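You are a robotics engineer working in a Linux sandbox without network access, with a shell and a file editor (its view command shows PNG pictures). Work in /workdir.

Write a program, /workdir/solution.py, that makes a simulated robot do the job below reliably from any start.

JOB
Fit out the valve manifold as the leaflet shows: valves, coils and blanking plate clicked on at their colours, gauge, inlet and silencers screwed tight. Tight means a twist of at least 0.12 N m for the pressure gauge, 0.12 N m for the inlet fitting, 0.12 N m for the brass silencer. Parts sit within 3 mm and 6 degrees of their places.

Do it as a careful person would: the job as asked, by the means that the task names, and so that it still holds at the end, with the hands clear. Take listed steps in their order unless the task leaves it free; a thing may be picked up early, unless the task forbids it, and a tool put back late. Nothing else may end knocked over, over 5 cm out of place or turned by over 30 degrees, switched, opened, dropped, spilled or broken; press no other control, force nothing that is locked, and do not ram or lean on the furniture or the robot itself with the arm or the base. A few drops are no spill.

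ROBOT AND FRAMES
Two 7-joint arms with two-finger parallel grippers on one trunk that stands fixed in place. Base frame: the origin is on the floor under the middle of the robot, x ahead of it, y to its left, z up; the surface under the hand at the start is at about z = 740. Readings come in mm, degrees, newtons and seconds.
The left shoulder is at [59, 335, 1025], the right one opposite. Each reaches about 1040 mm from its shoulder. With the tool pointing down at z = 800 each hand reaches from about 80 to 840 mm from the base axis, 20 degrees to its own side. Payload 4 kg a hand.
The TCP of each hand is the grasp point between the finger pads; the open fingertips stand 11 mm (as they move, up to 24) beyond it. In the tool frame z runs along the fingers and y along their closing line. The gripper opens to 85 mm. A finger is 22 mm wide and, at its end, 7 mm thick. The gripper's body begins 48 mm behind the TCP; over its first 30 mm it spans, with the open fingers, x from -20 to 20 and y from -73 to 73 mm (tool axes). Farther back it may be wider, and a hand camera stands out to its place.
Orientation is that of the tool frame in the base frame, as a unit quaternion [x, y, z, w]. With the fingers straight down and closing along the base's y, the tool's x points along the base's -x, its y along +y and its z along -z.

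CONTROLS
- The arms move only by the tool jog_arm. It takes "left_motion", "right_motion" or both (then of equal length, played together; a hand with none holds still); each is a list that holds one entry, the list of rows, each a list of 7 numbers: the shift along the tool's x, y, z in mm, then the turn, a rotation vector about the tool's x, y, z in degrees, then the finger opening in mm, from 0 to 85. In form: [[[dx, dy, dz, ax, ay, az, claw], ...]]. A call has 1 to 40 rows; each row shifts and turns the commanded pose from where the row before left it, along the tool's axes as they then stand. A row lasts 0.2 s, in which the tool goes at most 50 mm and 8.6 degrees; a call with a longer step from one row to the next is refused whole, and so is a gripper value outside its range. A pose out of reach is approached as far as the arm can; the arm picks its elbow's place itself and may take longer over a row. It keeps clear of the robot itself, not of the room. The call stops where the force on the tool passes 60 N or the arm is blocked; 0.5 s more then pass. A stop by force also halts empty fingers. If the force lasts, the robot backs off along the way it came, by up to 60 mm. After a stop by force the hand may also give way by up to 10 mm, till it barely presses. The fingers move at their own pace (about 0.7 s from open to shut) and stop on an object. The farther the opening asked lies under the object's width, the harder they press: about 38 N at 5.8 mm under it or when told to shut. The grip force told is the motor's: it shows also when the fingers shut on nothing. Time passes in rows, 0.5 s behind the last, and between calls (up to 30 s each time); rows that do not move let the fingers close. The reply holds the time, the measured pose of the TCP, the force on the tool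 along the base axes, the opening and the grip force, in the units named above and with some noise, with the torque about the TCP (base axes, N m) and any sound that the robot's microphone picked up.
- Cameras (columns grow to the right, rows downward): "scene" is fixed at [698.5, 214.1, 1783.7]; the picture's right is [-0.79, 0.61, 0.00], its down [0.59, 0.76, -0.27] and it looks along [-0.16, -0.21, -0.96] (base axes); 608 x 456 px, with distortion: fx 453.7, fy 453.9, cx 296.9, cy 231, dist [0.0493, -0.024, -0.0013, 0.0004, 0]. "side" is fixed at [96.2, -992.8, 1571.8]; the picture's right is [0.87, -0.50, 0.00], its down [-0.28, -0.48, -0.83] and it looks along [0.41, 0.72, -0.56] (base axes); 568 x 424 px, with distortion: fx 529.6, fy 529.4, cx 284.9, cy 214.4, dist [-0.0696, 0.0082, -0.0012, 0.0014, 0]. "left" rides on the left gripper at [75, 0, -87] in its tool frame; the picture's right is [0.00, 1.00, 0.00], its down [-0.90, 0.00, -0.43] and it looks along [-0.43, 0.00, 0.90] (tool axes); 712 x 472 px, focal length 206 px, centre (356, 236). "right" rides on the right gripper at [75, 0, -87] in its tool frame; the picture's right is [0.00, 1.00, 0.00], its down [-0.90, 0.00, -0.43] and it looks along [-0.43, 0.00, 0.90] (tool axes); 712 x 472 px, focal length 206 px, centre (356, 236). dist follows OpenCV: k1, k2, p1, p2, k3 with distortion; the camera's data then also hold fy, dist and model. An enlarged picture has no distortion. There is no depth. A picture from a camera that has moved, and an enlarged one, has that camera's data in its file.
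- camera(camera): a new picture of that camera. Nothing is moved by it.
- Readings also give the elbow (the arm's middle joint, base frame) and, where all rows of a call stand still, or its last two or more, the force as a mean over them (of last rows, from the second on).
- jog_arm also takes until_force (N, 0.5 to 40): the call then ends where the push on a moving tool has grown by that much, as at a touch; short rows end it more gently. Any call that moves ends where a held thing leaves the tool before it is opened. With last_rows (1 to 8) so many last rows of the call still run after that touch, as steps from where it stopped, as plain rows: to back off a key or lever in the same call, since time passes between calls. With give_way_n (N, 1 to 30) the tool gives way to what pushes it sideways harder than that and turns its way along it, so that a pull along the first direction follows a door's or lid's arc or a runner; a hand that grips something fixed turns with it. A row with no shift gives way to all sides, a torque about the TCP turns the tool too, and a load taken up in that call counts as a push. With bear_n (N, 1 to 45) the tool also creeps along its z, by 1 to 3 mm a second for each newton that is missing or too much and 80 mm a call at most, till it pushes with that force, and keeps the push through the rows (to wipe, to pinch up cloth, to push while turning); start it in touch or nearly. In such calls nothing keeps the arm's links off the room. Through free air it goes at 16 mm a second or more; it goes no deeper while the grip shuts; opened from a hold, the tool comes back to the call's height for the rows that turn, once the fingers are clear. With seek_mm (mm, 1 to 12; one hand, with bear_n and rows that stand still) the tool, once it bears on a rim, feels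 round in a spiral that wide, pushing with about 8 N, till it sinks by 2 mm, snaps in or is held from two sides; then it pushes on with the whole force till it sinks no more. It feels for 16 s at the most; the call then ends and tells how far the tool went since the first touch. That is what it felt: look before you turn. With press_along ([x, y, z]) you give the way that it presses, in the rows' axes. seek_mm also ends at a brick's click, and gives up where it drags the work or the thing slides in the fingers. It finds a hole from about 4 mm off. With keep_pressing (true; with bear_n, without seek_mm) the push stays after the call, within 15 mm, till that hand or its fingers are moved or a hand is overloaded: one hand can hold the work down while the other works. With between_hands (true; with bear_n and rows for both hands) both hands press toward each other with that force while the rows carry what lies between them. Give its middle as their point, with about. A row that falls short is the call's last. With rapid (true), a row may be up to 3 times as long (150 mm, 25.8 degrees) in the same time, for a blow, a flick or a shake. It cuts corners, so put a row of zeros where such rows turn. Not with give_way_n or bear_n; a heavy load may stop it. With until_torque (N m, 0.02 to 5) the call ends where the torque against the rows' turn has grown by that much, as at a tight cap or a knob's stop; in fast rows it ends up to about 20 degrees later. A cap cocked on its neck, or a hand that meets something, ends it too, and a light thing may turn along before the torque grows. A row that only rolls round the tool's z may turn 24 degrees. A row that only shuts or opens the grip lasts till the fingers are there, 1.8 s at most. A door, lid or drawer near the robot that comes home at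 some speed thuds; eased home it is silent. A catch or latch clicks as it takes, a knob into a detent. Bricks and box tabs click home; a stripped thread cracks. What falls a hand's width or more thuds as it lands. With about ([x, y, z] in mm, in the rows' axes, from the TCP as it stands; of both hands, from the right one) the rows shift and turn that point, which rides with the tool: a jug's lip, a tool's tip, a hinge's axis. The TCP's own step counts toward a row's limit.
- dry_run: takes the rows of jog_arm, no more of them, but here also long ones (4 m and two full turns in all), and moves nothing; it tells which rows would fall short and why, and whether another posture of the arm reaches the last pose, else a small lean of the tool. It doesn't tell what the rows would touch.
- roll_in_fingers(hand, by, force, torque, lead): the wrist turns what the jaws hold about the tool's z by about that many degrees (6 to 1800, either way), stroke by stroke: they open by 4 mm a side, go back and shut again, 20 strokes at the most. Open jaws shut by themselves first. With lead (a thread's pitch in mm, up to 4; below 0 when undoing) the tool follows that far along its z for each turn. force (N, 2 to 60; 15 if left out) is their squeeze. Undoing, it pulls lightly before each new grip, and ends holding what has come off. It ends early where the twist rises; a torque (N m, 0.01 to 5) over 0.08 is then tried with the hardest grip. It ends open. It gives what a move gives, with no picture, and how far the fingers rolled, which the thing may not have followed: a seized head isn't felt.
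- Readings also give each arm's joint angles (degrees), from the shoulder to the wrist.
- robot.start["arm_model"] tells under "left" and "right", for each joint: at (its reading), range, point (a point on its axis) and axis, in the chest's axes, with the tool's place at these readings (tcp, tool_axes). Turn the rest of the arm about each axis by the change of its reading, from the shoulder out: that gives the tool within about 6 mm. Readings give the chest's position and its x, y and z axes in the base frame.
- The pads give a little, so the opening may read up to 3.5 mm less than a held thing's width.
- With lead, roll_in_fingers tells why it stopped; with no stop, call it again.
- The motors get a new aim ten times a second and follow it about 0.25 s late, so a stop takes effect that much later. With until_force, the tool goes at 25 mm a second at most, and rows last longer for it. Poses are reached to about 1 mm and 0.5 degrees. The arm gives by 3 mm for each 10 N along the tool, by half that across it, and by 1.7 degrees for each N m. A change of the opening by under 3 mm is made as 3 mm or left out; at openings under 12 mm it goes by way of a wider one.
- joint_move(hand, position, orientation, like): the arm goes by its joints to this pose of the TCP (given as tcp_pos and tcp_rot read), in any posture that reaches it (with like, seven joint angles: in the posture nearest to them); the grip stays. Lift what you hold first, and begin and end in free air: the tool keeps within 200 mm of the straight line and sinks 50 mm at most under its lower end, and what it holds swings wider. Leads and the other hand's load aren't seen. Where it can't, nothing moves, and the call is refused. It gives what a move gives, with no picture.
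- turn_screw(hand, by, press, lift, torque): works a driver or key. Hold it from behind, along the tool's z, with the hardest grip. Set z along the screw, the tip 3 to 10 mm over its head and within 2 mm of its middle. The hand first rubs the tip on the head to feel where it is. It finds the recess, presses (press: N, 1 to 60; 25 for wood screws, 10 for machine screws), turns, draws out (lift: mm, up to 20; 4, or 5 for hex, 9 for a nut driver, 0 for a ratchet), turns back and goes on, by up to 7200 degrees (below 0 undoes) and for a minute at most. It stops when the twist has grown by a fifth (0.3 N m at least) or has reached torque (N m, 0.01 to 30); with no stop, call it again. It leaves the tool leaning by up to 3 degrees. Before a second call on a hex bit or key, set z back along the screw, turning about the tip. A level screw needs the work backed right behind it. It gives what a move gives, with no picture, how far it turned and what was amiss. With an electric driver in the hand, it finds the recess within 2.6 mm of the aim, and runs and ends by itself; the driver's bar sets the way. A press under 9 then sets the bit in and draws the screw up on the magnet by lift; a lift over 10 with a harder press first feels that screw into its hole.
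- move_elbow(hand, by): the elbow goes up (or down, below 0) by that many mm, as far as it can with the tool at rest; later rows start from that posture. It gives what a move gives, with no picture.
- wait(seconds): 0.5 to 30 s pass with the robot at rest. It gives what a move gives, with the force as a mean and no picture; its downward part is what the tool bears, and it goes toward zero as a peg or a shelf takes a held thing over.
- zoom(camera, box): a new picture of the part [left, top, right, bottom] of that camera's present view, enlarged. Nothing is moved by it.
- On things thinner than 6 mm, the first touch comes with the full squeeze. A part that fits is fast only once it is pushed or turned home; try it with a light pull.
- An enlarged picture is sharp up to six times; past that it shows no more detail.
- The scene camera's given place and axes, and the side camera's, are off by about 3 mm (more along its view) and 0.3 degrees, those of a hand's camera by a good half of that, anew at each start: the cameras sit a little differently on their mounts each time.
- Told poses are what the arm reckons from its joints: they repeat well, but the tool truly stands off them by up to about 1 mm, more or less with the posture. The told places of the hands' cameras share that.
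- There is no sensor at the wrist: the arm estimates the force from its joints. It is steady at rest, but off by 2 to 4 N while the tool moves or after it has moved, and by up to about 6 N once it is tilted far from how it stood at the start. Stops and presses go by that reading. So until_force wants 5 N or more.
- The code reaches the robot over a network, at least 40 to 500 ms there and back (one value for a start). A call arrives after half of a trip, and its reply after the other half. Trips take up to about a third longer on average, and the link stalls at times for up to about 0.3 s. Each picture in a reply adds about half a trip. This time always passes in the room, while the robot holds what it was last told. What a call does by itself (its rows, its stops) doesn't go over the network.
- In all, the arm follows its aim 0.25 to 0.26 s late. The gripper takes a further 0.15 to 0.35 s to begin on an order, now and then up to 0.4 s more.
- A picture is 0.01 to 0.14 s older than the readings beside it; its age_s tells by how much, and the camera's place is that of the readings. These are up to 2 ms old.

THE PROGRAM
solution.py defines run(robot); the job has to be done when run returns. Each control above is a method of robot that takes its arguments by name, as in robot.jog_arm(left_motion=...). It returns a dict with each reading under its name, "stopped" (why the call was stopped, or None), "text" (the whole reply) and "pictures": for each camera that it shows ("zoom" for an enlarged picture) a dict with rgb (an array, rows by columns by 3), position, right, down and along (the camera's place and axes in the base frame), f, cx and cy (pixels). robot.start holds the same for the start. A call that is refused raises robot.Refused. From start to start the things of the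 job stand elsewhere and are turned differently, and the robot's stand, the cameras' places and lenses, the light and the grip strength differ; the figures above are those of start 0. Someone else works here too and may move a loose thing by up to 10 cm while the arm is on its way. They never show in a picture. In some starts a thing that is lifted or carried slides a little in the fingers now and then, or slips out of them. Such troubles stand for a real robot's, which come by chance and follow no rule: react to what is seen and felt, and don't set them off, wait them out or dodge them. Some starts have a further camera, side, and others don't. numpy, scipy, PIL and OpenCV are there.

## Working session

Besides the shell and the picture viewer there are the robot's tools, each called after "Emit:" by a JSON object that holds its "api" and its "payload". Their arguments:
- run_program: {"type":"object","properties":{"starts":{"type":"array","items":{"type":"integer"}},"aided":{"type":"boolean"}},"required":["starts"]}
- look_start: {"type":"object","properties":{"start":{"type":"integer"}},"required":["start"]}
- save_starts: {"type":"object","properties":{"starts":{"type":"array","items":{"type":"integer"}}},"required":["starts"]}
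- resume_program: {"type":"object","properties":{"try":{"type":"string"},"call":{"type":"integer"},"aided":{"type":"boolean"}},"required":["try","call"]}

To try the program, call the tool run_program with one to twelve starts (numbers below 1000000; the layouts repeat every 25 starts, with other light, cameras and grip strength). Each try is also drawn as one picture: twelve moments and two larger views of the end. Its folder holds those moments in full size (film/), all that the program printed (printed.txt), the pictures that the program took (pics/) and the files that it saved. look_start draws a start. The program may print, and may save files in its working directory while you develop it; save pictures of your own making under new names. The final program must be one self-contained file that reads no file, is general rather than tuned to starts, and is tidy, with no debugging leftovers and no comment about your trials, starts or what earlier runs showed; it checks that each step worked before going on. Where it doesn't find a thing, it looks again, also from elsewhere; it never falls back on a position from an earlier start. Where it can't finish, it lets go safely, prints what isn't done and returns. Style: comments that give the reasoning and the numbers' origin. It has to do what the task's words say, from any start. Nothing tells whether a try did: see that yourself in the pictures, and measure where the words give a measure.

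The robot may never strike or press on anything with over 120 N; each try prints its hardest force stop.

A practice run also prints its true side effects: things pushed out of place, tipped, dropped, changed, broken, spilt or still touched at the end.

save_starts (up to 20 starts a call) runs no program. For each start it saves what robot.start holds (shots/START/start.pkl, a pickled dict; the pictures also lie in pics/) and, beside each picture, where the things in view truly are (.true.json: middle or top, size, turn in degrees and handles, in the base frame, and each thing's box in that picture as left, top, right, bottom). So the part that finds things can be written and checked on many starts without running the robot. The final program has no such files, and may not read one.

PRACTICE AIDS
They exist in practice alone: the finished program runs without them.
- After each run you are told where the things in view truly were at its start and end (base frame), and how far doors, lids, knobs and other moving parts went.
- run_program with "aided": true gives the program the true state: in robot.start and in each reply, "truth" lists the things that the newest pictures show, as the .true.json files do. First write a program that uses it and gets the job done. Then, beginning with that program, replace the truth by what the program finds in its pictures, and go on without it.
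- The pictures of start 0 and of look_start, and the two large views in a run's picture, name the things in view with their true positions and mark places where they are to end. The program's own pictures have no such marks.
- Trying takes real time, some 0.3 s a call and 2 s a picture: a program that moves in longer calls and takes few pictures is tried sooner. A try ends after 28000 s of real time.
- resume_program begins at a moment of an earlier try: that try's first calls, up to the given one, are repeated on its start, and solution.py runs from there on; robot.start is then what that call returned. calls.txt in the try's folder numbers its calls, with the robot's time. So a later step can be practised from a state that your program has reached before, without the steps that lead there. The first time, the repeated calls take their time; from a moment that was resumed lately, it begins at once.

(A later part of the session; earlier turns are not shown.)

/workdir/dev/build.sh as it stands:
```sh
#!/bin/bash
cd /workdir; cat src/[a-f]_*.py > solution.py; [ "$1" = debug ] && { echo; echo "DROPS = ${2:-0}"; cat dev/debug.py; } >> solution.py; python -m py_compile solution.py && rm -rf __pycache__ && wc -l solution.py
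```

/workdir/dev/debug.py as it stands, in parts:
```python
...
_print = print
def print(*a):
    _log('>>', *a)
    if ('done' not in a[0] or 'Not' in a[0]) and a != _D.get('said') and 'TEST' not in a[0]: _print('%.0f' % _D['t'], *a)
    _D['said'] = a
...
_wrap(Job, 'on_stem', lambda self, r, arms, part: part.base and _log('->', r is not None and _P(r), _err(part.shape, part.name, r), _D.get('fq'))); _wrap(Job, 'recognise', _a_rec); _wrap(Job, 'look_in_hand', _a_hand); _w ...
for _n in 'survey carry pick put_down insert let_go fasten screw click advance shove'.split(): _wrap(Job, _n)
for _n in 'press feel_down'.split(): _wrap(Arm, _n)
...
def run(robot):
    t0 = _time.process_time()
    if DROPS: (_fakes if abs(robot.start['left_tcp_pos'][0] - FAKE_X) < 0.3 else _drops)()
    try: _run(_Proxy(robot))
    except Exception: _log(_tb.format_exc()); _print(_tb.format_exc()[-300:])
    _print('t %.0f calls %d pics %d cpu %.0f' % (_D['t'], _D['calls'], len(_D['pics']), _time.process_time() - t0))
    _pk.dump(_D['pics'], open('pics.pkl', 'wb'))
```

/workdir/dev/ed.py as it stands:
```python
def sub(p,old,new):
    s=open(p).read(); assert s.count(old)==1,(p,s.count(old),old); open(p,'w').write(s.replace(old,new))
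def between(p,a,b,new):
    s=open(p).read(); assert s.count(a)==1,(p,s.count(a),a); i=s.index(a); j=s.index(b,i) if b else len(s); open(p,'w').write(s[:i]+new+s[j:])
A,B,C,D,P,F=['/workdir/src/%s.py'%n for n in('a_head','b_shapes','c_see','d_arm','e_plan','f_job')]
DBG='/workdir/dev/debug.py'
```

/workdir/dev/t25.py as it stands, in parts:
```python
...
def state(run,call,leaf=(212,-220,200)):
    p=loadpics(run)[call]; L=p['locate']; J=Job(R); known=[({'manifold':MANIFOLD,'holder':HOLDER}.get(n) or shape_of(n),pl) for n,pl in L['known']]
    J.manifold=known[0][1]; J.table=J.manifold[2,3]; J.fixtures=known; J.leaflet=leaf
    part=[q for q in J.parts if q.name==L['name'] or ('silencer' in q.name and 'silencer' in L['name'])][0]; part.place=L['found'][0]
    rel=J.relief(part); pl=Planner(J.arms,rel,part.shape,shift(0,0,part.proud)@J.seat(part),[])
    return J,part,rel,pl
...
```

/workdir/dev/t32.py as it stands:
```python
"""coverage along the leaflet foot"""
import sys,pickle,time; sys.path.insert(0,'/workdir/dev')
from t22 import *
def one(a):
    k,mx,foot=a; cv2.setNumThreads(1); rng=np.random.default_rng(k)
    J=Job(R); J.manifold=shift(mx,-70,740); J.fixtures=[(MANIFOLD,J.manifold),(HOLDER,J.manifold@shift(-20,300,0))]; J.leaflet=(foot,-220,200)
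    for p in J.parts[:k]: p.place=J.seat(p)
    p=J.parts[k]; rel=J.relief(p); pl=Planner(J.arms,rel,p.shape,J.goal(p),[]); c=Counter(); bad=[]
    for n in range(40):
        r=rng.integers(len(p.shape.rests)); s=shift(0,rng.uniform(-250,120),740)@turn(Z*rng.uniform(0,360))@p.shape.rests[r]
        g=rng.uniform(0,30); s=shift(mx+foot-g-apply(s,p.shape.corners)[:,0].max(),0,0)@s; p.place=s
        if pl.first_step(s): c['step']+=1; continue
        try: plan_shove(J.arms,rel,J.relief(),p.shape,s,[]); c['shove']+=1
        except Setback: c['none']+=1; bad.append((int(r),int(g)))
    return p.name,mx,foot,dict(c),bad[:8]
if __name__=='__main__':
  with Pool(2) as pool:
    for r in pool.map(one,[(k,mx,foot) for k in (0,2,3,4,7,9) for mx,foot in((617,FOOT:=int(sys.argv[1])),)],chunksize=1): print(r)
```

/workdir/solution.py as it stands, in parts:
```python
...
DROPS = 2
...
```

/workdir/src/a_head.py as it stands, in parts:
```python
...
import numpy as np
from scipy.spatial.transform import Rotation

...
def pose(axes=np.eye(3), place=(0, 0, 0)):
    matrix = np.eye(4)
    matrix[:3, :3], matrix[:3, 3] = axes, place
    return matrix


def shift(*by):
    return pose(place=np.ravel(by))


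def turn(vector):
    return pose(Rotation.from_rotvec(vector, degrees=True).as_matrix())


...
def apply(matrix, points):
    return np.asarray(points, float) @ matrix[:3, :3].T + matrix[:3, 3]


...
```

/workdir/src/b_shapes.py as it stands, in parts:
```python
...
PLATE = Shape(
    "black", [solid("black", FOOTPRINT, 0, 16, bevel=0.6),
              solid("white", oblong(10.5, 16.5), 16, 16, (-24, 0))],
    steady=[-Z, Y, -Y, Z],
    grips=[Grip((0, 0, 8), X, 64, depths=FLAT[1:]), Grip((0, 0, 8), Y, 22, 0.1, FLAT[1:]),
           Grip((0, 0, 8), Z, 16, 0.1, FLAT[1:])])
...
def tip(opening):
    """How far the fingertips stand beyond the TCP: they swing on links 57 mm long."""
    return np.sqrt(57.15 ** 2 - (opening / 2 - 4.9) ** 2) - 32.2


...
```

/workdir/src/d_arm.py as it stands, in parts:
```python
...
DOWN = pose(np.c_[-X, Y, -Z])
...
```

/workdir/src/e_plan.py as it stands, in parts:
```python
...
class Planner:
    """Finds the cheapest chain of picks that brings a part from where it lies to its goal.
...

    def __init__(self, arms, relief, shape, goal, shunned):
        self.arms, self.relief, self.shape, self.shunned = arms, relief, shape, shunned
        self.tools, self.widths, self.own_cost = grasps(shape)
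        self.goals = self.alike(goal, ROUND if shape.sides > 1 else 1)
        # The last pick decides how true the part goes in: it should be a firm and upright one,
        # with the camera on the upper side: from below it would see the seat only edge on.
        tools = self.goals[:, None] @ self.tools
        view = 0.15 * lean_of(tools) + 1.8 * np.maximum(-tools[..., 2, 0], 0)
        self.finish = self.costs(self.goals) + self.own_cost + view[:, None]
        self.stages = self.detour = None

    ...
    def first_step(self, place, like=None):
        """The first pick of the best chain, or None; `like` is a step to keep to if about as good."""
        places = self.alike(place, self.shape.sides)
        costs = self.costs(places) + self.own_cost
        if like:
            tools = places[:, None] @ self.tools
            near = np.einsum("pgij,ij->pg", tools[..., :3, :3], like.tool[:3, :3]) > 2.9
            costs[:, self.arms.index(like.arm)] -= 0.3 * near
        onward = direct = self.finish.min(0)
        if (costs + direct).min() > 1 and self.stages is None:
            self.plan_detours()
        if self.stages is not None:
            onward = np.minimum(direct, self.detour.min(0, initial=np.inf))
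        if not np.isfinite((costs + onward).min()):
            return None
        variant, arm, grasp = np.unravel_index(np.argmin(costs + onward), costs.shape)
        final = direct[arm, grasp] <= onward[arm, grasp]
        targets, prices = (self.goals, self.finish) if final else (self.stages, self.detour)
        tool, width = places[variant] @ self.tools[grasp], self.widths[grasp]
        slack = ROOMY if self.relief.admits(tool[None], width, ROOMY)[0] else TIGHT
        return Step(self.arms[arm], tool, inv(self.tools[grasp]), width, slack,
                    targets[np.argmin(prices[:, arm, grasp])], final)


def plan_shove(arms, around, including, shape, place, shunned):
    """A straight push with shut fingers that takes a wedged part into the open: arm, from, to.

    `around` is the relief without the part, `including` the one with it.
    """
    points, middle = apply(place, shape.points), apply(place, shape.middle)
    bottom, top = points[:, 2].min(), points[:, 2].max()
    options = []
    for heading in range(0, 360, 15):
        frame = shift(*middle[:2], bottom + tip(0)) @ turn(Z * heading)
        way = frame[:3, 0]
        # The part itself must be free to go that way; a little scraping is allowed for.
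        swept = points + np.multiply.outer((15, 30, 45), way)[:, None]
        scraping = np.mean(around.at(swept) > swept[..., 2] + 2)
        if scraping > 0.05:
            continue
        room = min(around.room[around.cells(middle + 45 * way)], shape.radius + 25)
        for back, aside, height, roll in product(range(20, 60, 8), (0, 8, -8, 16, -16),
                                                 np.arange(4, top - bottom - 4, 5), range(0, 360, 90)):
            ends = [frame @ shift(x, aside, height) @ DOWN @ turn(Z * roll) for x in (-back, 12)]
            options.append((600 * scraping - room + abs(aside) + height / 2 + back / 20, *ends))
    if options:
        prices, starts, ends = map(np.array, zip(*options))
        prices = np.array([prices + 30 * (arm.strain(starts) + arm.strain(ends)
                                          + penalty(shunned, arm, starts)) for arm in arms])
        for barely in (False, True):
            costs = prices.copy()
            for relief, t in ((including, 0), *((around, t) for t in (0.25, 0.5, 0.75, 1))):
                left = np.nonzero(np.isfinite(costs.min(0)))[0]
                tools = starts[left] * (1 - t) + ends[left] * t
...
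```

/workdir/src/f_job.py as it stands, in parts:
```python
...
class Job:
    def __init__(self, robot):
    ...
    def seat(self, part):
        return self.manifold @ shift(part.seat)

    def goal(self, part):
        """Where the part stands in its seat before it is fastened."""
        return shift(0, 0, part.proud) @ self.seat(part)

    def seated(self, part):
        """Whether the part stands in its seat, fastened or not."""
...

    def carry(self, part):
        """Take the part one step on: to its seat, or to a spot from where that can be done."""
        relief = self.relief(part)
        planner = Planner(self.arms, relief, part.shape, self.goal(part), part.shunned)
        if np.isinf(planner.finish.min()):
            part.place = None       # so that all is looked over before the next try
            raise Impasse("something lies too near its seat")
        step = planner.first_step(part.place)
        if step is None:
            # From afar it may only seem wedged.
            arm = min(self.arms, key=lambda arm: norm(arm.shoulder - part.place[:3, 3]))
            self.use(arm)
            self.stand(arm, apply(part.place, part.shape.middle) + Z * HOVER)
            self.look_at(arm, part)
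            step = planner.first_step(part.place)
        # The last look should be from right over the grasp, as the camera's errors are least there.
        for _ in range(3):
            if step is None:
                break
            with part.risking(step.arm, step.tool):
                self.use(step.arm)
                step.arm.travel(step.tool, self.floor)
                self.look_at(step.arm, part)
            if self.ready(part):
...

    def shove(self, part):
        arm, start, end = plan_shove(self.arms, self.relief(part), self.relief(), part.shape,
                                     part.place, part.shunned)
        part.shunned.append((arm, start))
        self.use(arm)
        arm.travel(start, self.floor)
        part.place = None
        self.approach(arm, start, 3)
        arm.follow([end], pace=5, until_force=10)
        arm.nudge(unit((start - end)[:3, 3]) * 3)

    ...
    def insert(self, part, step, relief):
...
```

```bash
cd /workdir; grep -h -o "\] (.*$" runs/027_start5/log.txt | grep float; sed -i 's/FOOT:=int(sys.argv\[1\])/int(sys.argv[1])/' dev/t32.py; python dev/t32.py 202; python dev/t32.py 226
```

```text
] (np.float64(202.0), np.float64(-244.0), np.float64(268.0))
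('rear silencer', 617, 202, {'step': 40}, [])
('inlet fitting', 617, 202, {'step': 40}, [])
('pressure gauge', 617, 202, {'step': 40}, [])
('red valve', 617, 202, {'none': 4, 'step': 35, 'shove': 1}, [(3, 2), (4, 24), (4, 15), (4, 3)])
('blanking plate', 617, 202, {'step': 40}, [])
('yellow coil', 617, 202, {'step': 39, 'none': 1}, [(1, 1)])
('rear silencer', 617, 226, {'step': 40}, [])
('inlet fitting', 617, 226, {'step': 40}, [])
('pressure gauge', 617, 226, {'step': 40}, [])
('red valve', 617, 226, {'none': 4, 'step': 36}, [(3, 2), (4, 19), (4, 15), (4, 3)])
('blanking plate', 617, 226, {'step': 40}, [])
('yellow coil', 617, 226, {'step': 39, 'none': 1}, [(1, 1)])
```

```bash
cd /workdir; python - <<'E'
import sys; sys.path.insert(0,'dev')
from ed import *
sub(P,"        frame = shift(*middle[:2], bottom + tip(0)) @ turn(Z * heading)\n","        frame = shift(*middle[:2], bottom) @ turn(Z * heading)\n")
sub(P,'''        for back, aside, height, roll in product(range(20, 60, 8), (0, 8, -8, 16, -16),
                                                 np.arange(4, top - bottom - 4, 5), range(0, 360, 90)):
            ends = [frame @ shift(x, aside, height) @ DOWN @ turn(Z * roll) for x in (-back, 12)]
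            options.append((600 * scraping - room + abs(aside) + height / 2 + back / 20, *ends))
''','''        # Tool poses about the fingertips; far out, the hand has to lean.
        hands = [(lean, turn(-Y * lean) @ turn(Z * (heading + roll)) @ DOWN @ shift(0, 0, -tip(0)))
                 for lean in (0, 25) for roll in range(0, 360, 90)]
        for back, aside, height in product(range(20, 60, 8), (0, 8, -8, 16, -16),
                                           np.arange(4, top - bottom - 4, 5)):
            start, end = (shift(apply(frame, (x, aside, height))) for x in (-back, 12))
            price = 600 * scraping - room + abs(aside) + height / 2 + back / 20
            options += [(price + lean / 5, start @ hand, end @ hand) for lean, hand in hands]
''')
sub(P,'''    def __init__(self, arms, relief, shape, goal, shunned):
        self.arms, self.relief, self.shape, self.shunned = arms, relief, shape, shunned
''','''    def __init__(self, arms, relief, shape, goal, shunned, aside=False):
        self.arms, self.relief, self.shape, self.shunned = arms, relief, shape, shunned
        self.aside = aside          # whether the first pick has to end on a free spot
''')
sub(P,"        onward = direct = self.finish.min(0)\n","        onward = direct = self.finish.min(0) + (np.inf if self.aside else 0)\n")
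sub(F,'''    def carry(self, part):
        """Take the part one step on: to its seat, or to a spot from where that can be done."""
        relief = self.relief(part)
        planner = Planner(self.arms, relief, part.shape, self.goal(part), part.shunned)
''','''    def carry(self, part, aside=False):
        """Take the part one step on: to its seat, or to a spot from where that can be done."""
        relief = self.relief(part)
        planner = Planner(self.arms, relief, part.shape, self.goal(part), part.shunned, aside)
''')
sub(F,'''        if step is None:
            self.shove(part)
            return
''','''        if step is None:
            neighbour = None if aside else self.neighbour(part)
            if neighbour:
                self.carry(neighbour, aside=True)
            else:
                self.shove(part)
            return
''')
sub(F,'''    def shove(self, part):''','''    def neighbour(self, part):
        """The nearest loose part, if it leaves no room for a finger (22 mm) beside this one."""
        def footprint(some):
            return apply(some.place, some.shape.points)[:, :2]

        gaps = {other: cdist(footprint(other), footprint(part)).min() for other in self.parts
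                if other is not part and other.place is not None and not self.seated(other)}
        return min((other for other in gaps if gaps[other] < 22), key=gaps.get, default=None)

    def shove(self, part):''')
sub(A,"from scipy.spatial.transform","from scipy.spatial.distance import cdist\nfrom scipy.spatial.transform")
E
python dev/t32.py 202; python dev/t22.py | cut -c1-120; cat > /tmp/t.py <<'E'
import sys; sys.path.insert(0,'/workdir/dev')
from t25 import *
J,part,rel,pl=state('027_start5',363,(202,-244,268))
print(pl.first_step(part.place))
try: print(plan_shove(J.arms,rel,J.relief(),part.shape,part.place,[])[1:])
except Setback as e: print(e)
fx=J.fixtures; J.fixtures=[f for f in fx if f[0] is not PLATE]; P=J.parts[7]; P.place=[f[1] for f in fx if f[0] is PLATE][0]
print(J.neighbour(part).name)
s=Planner(J.arms,J.relief(P),P.shape,J.goal(P),[],True).first_step(P.place); print(s.final,s.tool,s.target)
E
python /tmp/t.py; sed -n '/def carry/,/def neighbour/p' src/f_job.py
```

```text
('rear silencer', 617, 202, {'step': 40}, [])
('inlet fitting', 617, 202, {'step': 40}, [])
('pressure gauge', 617, 202, {'step': 40}, [])
('red valve', 617, 202, {'shove': 5, 'step': 35}, [])
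('blanking plate', 617, 202, {'step': 40}, [])
('yellow coil', 617, 202, {'step': 39, 'shove': 1}, [])
rear silencer {'step': 39, 'shove': 1} 0.4s []
front silencer {'step': 40} 0.0s []
inlet fitting {'step': 40} 0.0s []
pressure gauge {'step': 40} 0.0s []
red valve {'step': 39, 'shove': 1} 0.8s []
yellow valve {'step': 37, 'shove': 3} 0.8s []
green valve {'shove': 5, 'step': 35} 0.5s []
blanking plate {'step': 35, 'shove': 5} 0.2s []
red coil {'step': 36, 'shove': 4} 0.2s []
yellow coil {'step': 34, 'shove': 6} 0.2s []
green coil {'step': 35, 'shove': 5} 0.3s []
None
(array([[  0.  ,   0.91,   0.42, 739.4 ],
       [  1.  ,  -0.  ,   0.  , -31.19],
       [  0.  ,   0.42,  -0.91, 771.37],
       [  0.  ,   0.  ,   0.  ,   1.  ]]), array([[  0.  ,   0.91,   0.42, 739.4 ],
       [  1.  ,  -0.  ,   0.  ,   0.81],
       [  0.  ,   0.42,  -0.91, 771.37],
       [  0.  ,   0.  ,   0.  ,   1.  ]]))
blanking plate
False [[  0.97  -0.04   0.26 740.52]
 [ -0.04  -1.    -0.01 -56.9 ]
 [  0.26  -0.    -0.97 769.69]
 [  0.     0.     0.     1.  ]] [[ -0.87  -0.5    0.   440.  ]
 [  0.5   -0.87   0.    10.  ]
 [  0.     0.     1.   740.07]
 [  0.     0.     0.     1.  ]]
    def carry(self, part, aside=False):
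        """Take the part one step on: to its seat, or to a spot from where that can be done."""
        relief = self.relief(part)
        planner = Planner(self.arms, relief, part.shape, self.goal(part), part.shunned, aside)
        if np.isinf(planner.finish.min()):
            part.place = None       # so that all is looked over before the next try
            raise Impasse("something lies too near its seat")
        step = planner.first_step(part.place)
        if step is None:
            # From afar it may only seem wedged.
            arm = min(self.arms, key=lambda arm: norm(arm.shoulder - part.place[:3, 3]))
            self.use(arm)
            self.stand(arm, apply(part.place, part.shape.middle) + Z * HOVER)
            self.look_at(arm, part)
            step = planner.first_step(part.place)
        # The last look should be from right over the grasp, as the camera's errors are least there.
        for _ in range(3):
            if step is None:
                break
            with part.risking(step.arm, step.tool):
                self.use(step.arm)
                step.arm.travel(step.tool, self.floor)
                self.look_at(step.arm, part)
            if self.ready(part):
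                return
            looked, step = step, planner.first_step(part.place, like=step)
            if step and step.arm is looked.arm and np.less(gap(looked.tool, step.tool), (15, 25)).all():
                break
        if step is None:
            neighbour = None if aside else self.neighbour(part)
            if neighbour:
                self.carry(neighbour, aside=True)
            else:
                self.shove(part)
            return
        part.place, part.turned, part.clicked, part.misses = None, 0.0, False, 0
        with part.risking(step.arm, step.tool):
            self.pick(step)
        with part.risking(step.arm, step.target @ inv(step.held)):
            try:
                (self.insert if step.final else self.put_down)(part, step, relief)
            except Setback:
                self.let_go(step, relief)
                raise

    def neighbour(self, part):
```

```bash
cd /workdir; python - <<'E'
import sys; sys.path.insert(0,'dev')
from ed import *
sub(F,'''            neighbour = None if aside else self.neighbour(part)
            if neighbour:
                self.carry(neighbour, aside=True)
            else:
                self.shove(part)
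            return
''','''            (self.shove if aside else self.make_room)(part)
            return
''')
between(F,"    def neighbour(self, part):","    def shove(self, part):",'''    def make_room(self, part):
        """Put aside a loose neighbour that leaves no room for a finger, or else shove the part."""
        def distance(other):
            return cdist(*(apply(some.place, some.shape.points)[:, :2] for some in (part, other))).min()

        nearest = min((other for other in self.parts if other is not part and other.place is not None
                       and not self.seated(other)), key=distance, default=None)
        if nearest and distance(nearest) < 22:
            try:
                self.carry(nearest, aside=True)
            finally:
                part.place = None       # either may lie elsewhere than thought: all is looked over
        else:
            self.shove(part)

''')
sub(DBG,"    if DROPS: (_fakes","""    if DROPS < 0:
        _sv = Job.survey
        def _survey(self):
            _sv(self)
            if not hasattr(self, 'once'):
                self.once = 1
                for p in self.parts:
                    if self.seated(p): p.fast = True; p.place = pose(p.place[:3, :3], self.seat(p)[:3, 3]); _print('fast', p.name)
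        Job.survey = _survey
    if DROPS > 0: (_fakes""")
sub(DBG,"advance shove'","advance shove make_room'")
E
dev/build.sh debug -1; sed -n 336,347p runs/027_start5/calls.txt | cut -c1-100
```

```text
1806 solution.py
336 1028.5 s dry_run
337 1030.3 s jog_arm
338 1030.4 s dry_run
339 1034.8 s jog_arm
340 1040.7 s jog_arm
341 1041.8 s jog_arm
342 1042.8 s jog_arm
343 1044.6 s jog_arm
344 1046.2 s jog_arm
345 1046.2 s dry_run
346 1049.6 s jog_arm
347 1049.8 s dry_run
```

Emit:
{"api": "resume_program", "payload": {"try": "027_start5", "call": 344, "aided": true}}

```text
start 5: the program ran to its end; ended at 3293 s after 745 calls; force stops 1, the hardest at 60 N; side effects: none; picture: runs/028_start5/film.png
truly, at the start (base frame, mm): inlet fitting middle [520.0, 17.0, 751.0], turned -118.0 degrees; pressure gauge middle [702.0, 257.0, 759.0], turned 114.0 degrees; brass silencer middle [493.0, 265.0, 750.0], turned 44.0 degrees; brass silencer middle [537.0, 195.0, 750.0], turned 106.0 degrees; red valve middle [750.0, -3.0, 751.0], turned -160.0 degrees; yellow valve middle [733.0, -125.0, 751.0], turned -1.0 degrees; green valve middle [749.0, 103.0, 751.0], turned -140.0 degrees; blanking plate middle [746.0, -59.0, 748.0], turned -92.0 degrees; red coil middle [727.0, -264.0, 753.0], turned 18.0 degrees; yellow coil middle [503.0, -73.0, 753.0], turned -173.0 degrees; green coil middle [526.0, -262.0, 753.0], turned -71.0 degrees
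truly, at the end (base frame, mm): inlet fitting middle [617.0, 135.0, 776.0], turned -150.0 degrees; pressure gauge middle [617.0, 75.0, 779.0], turned -87.0 degrees; brass silencer middle [591.0, -168.0, 781.0], turned -75.0 degrees; brass silencer middle [643.0, -168.0, 781.0], turned -106.0 degrees; red valve middle [617.0, 10.0, 797.0], turned -90.0 degrees; yellow valve middle [617.0, -30.0, 797.0], turned -90.0 degrees; green valve middle [617.0, -70.0, 797.0], turned -90.0 degrees; blanking plate middle [617.0, -110.0, 776.0], turned -91.0 degrees; red coil middle [634.0, 10.0, 811.0], turned 64.0 degrees; yellow coil middle [634.0, -30.0, 811.0], turned 94.0 degrees; green coil middle [634.0, -70.0, 811.0], turned 113.0 degrees; rod end middle [547.0, 565.0, 748.0], turned -90.0 degrees; blue cap middle [547.0, 640.0, 745.0], turned -90.0 degrees; rod end middle [617.0, 565.0, 748.0], turned -90.0 degrees; blue cap middle [627.0, 640.0, 745.0], turned -90.0 degrees; rod end middle [687.0, 565.0, 748.0], turned -90.0 degrees
fast rear silencer
fast front silencer
fast pressure gauge
1217 rear silencer: it jammed before it was down
1267 inlet fitting: it jammed before it was down
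1337 inlet fitting: the left arm was stopped: stopped in row 4 (left hand): the force on the tool passed its limit at 60 N (the readings are from after the stop); the commanded pose is now the measured one
1450 inlet fitting: it jammed before it was down
1547 inlet fitting: it slipped out of the fingers
1708 inlet fitting: it jammed before it was down
1846 inlet fitting: the right arm was stopped: stopped in row 5 (right hand): the arm was blocked; the commanded pose is now the measured one
2000 inlet fitting: it jammed before it was down
2128 inlet fitting: it slipped out of the fingers
2309 inlet fitting: it jammed before it was down
2675 blanking plate: the fingers met something on the way down
2816 yellow coil: it slipped out of the fingers
3136 inlet fitting: it jammed before it was down
3185 inlet fitting: the right arm was stopped: stopped in row 11 (right hand): the arm was blocked; the commanded pose is now the measured one
3292 The manifold is fitted out.
t 3292 calls 745 pics 147 cpu 393
```

```bash
cd /workdir; grep -n -E "make_room|shove" runs/028_start5/log.txt | head; python dev/lg.py 028_start5 2330 2720 1 | grep -v "near \[" | cut -c1-170 | head -40
```

```text
565:2323.8 #303     make_room red valve
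== 028_start5
2336 #306 -> right w 64 16 stage tool [746.7 -70.8 764. ] z[2 61 -79] x[-3 -79 -61] to [450.6 3.9 764. ] z[-53 30 -79] x[69 -40 -61]
2354 #317 -> [441.1 10.1 821.4] z[-1 0 100] x[50 87 0] held [5.2 -0.4 26.5] z[-61 0 -79] x[0 -100 0] ERR [1. 0.1 0.4] truth tilt 1 yaw -30.0 q0.66/1.55 o069
2363 #321 survey
2374 #335 -> right w 64 16 final tool [767.6 -8.1 762.8] z[59 13 -79] x[-77 -17 -61] to [617.5 -1.9 795.2] z[0 79 -61] x[0 61 79]
2418 #340 -> right w 64 16 final tool [768.8 -10.8 762.9] z[59 13 -79] x[-77 -17 -61] to [617.5 -1.9 795.2] z[0 79 -61] x[0 61 79]
2438 #350 -> [617.3 9. 797.3] z[0 0 100] x[100 1 0] held [-14.4 0.1 24.4] z[80 0 -60] x[0 100 1] ERR [0.4 0.1 -0.7] truth tilt 0 yaw -90.0 q0.66/1.52 o078
2438 #350 fit base q0.88 [-0.2 -0.6 0.5]
2451 #358 . move r 0  [617.2 -2.4 866.5] F [-2. 0.5 -0.1] w 80.8
2468 #370 . jog_ r 2 [605.8 10.6 822.3] F [-4.6 -1.9 24.9] w 13.2 HEARD snap
2471 #372 >> red valve: done
2471 #372 -> right w 64 16 stage tool [718.9 -125. 761.7] z[13 3 -99] x[97 19 13] to [433.2 -188.2 763.1] z[7 -11 -99] x[50 -86 13]
2477 #376 -> right w 64 16 stage tool [719.2 -126.7 762.9] z[13 3 -99] x[97 20 13] to [433.2 -188.2 763.1] z[7 -11 -99] x[50 -86 13]
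2496 #386 -> [426. -175.5 849.2] z[50 -87 -4] x[-87 -50 0] held [-17.4 -0.4 15.1] z[99 0 17] x[0 100 0] ERR [0.4 0.4 -0.1] truth tilt 92 yaw -59.0 q0.86/1.76 o081
2505 #390 -> right w 64 16 final tool [438.8 -197.9 761.7] z[-36 61 -71] x[36 -61 -71] to [617.3 -40.6 796.7] z[0 71 -71] x[0 71 71]
2509 #392 . move r 0  [431.9 -186. 867.5] F [1.2 0.3 -0.5] w 80.4
2512 #396 -> right w 64 16 final tool [439. -197.6 761.6] z[-36 61 -71] x[36 -61 -71] to [617.3 -40.6 796.7] z[0 71 -71] x[0 71 71]
2533 #405 -> [615.2 -31.2 796.8] z[1 0 100] x[100 -1 -1] held [-13.3 0. 27.3] z[71 0 -71] x[-1 100 0] ERR [0.5 -0.1 -0.3] truth tilt 0 yaw -90.0 q0.70/1.49 o083
2533 #405 fit base q0.86 [-0.3 -0.8 0.1]
2560 #424 . jog_ r 2 [607.2 -30.1 822.5] F [-0.5 -0.4 26.8] w 13.2 HEARD snap
2562 #426 >> yellow valve: done
2562 #426 -> right w 64 16 stage tool [752.7 106.5 762.5] z[30 40 -87] x[52 69 50] to [437.8 -196.2 764.1] z[-25 43 -87] x[-43 75 50]
2568 #430 -> right w 64 16 stage tool [750.9 106.3 763.1] z[30 40 -87] x[52 69 50] to [437.8 -196.2 764.1] z[-25 43 -87] x[-43 75 50]
2586 #438 -> [425.1 -174.3 854.1] z[50 -87 -2] x[-87 -50 0] held [15.4 0.4 24.8] z[-87 0 -49] x[0 -100 0] ERR [0.6 -0.4 -0.3] truth tilt 91 yaw -56.0 q0.96/1.91 o086
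2595 #442 -> right w 64 16 final tool [439.5 -198.1 761.7] z[-35 61 -71] x[35 -61 -71] to [617.1 -80.6 796.7] z[0 71 -71] x[0 71 71]
2603 #446 -> right w 64 16 final tool [439.3 -197.6 761.6] z[-35 61 -71] x[35 -61 -71] to [617.1 -80.6 796.7] z[0 71 -71] x[0 71 71]
2623 #454 -> [616.7 -69.8 797.1] z[0 0 100] x[100 0 0] held [-12.7 -0.1 27.6] z[71 0 -71] x[0 100 0] ERR [0.8 -0.9 -0.9] truth tilt 0 yaw -90.0 q0.71/1.48 o088
2623 #454 fit base q0.85 [-0.3 -0.7 0.2]
2655 #477 . jog_ r 2 [607.2 -70. 822.3] F [-3. -1.5 25.7] w 13.2 HEARD snap
2658 #479 >> green valve: done
2658 #479 -> right w 64 16 final tool [440.6 8.7 762.7] z[0 0 -100] x[-86 51 0] to [617. -109.9 792.2] z[0 0 -100] x[0 100 0]
2665 #483 -> right w 64 16 final tool [440.2 9. 762.6] z[0 0 -100] x[-86 51 0] to [617. -109.9 792.2] z[0 0 -100] x[0 100 0]
2675 #487 >> blanking plate: the fingers met something on the way down
2675 #487 survey
2685 #499 -> right w 64 16 final tool [462.1 79. 762.7] z[0 0 -100] x[-87 49 0] to [617. -109.9 792.2] z[0 0 -100] x[0 100 0]
2708 #505 -> right w 64 16 final tool [461.5 79. 762.5] z[0 0 -100] x[-87 49 0] to [617. -109.9 792.2] z[0 0 -100] x[0 100 0]
```

```bash
cd /workdir; cat runs/*/log.txt | grep -E "\. roll" | grep -o -E "STOP.*rolled" | sed 's/[0-9.]\+/N/g' | sort | uniq -c | sort -rn | cut -c1-220; cat runs/02[3-7]*/log.txt runs/019*/log.txt | grep -o -E ">> .*" | sed -E 's/>> [a-z]+ //; s/TEST DROP.*/TEST/' | sort | uniq -c | sort -rn | cut -c1-120 | grep -v -E "done|TEST" | head -40
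```

```text
    213 STOP the twist at the wrist rose to the torque asked for rolled
     34 coil: it did not click
     32 >> The manifold is fitted out.
     31 coil: the left arm can't reach the pose
     21 valve: it slipped out of the fingers
     17 gauge: it is no longer where it was
     17 coil: it is no longer where it was
     17 >> Something popped loose.
     12 coil: it slipped out of the fingers
     11 silencer: it slipped out of the fingers
     11 coil: it is nowhere in sight
      9 fitting: it slipped out of the fingers
      9 coil: there is no room to take it
      7 silencer: the fingers did not close on it
      6 valve: it is no longer where it was
      5 valve: the fingers did not close on it
      5 plate: it slipped out of the fingers
      4 silencer: FAKE not tight
      4 gauge: FAKE not tight
      4 fitting: FAKE not tight
      3 valve: there is no room to take it
      3 silencer: held like this it can't be put in
      3 gauge: it slipped out of the fingers
      2 valve: something lies too near its seat
      2 valve: it is not in its seat
      2 valve: it did not click
      2 valve: FAKE no click
      2 silencer: it is not in its seat
      2 plate: the fingers did not close on it
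      2 plate: it did not click
      2 plate: FAKE no click
      2 coil: it doesn't go in
      2 coil: FAKE no click
      1 silencer: it is no longer where it was
      1 plate: it is no longer where it was
      1 plate: it doesn't go in
      1 gauge: the fingers did not close on it
      1 fitting: the fingers did not close on it
      1 fitting: it is no longer where it was
      1 coil: the fingers met something on the way down
      1 coil: something is on the spot where it was to be put
```

```bash
cd /workdir && cat dev/build.sh && dev/build.sh && wc -l solution.py && awk 'length>110' solution.py | head; grep -n -i -E "trial|debug|truth|aided|start [0-9]|earlier run|open\(|pickle|imwrite" solution.py
```

```text
#!/bin/bash
cd /workdir; cat src/[a-f]_*.py > solution.py; [ "$1" = debug ] && { echo; echo "DROPS = ${2:-0}"; cat dev/debug.py; } >> solution.py; python -m py_compile solution.py && rm -rf __pycache__ && wc -l solution.py
1650 solution.py
1650 solution.py
```

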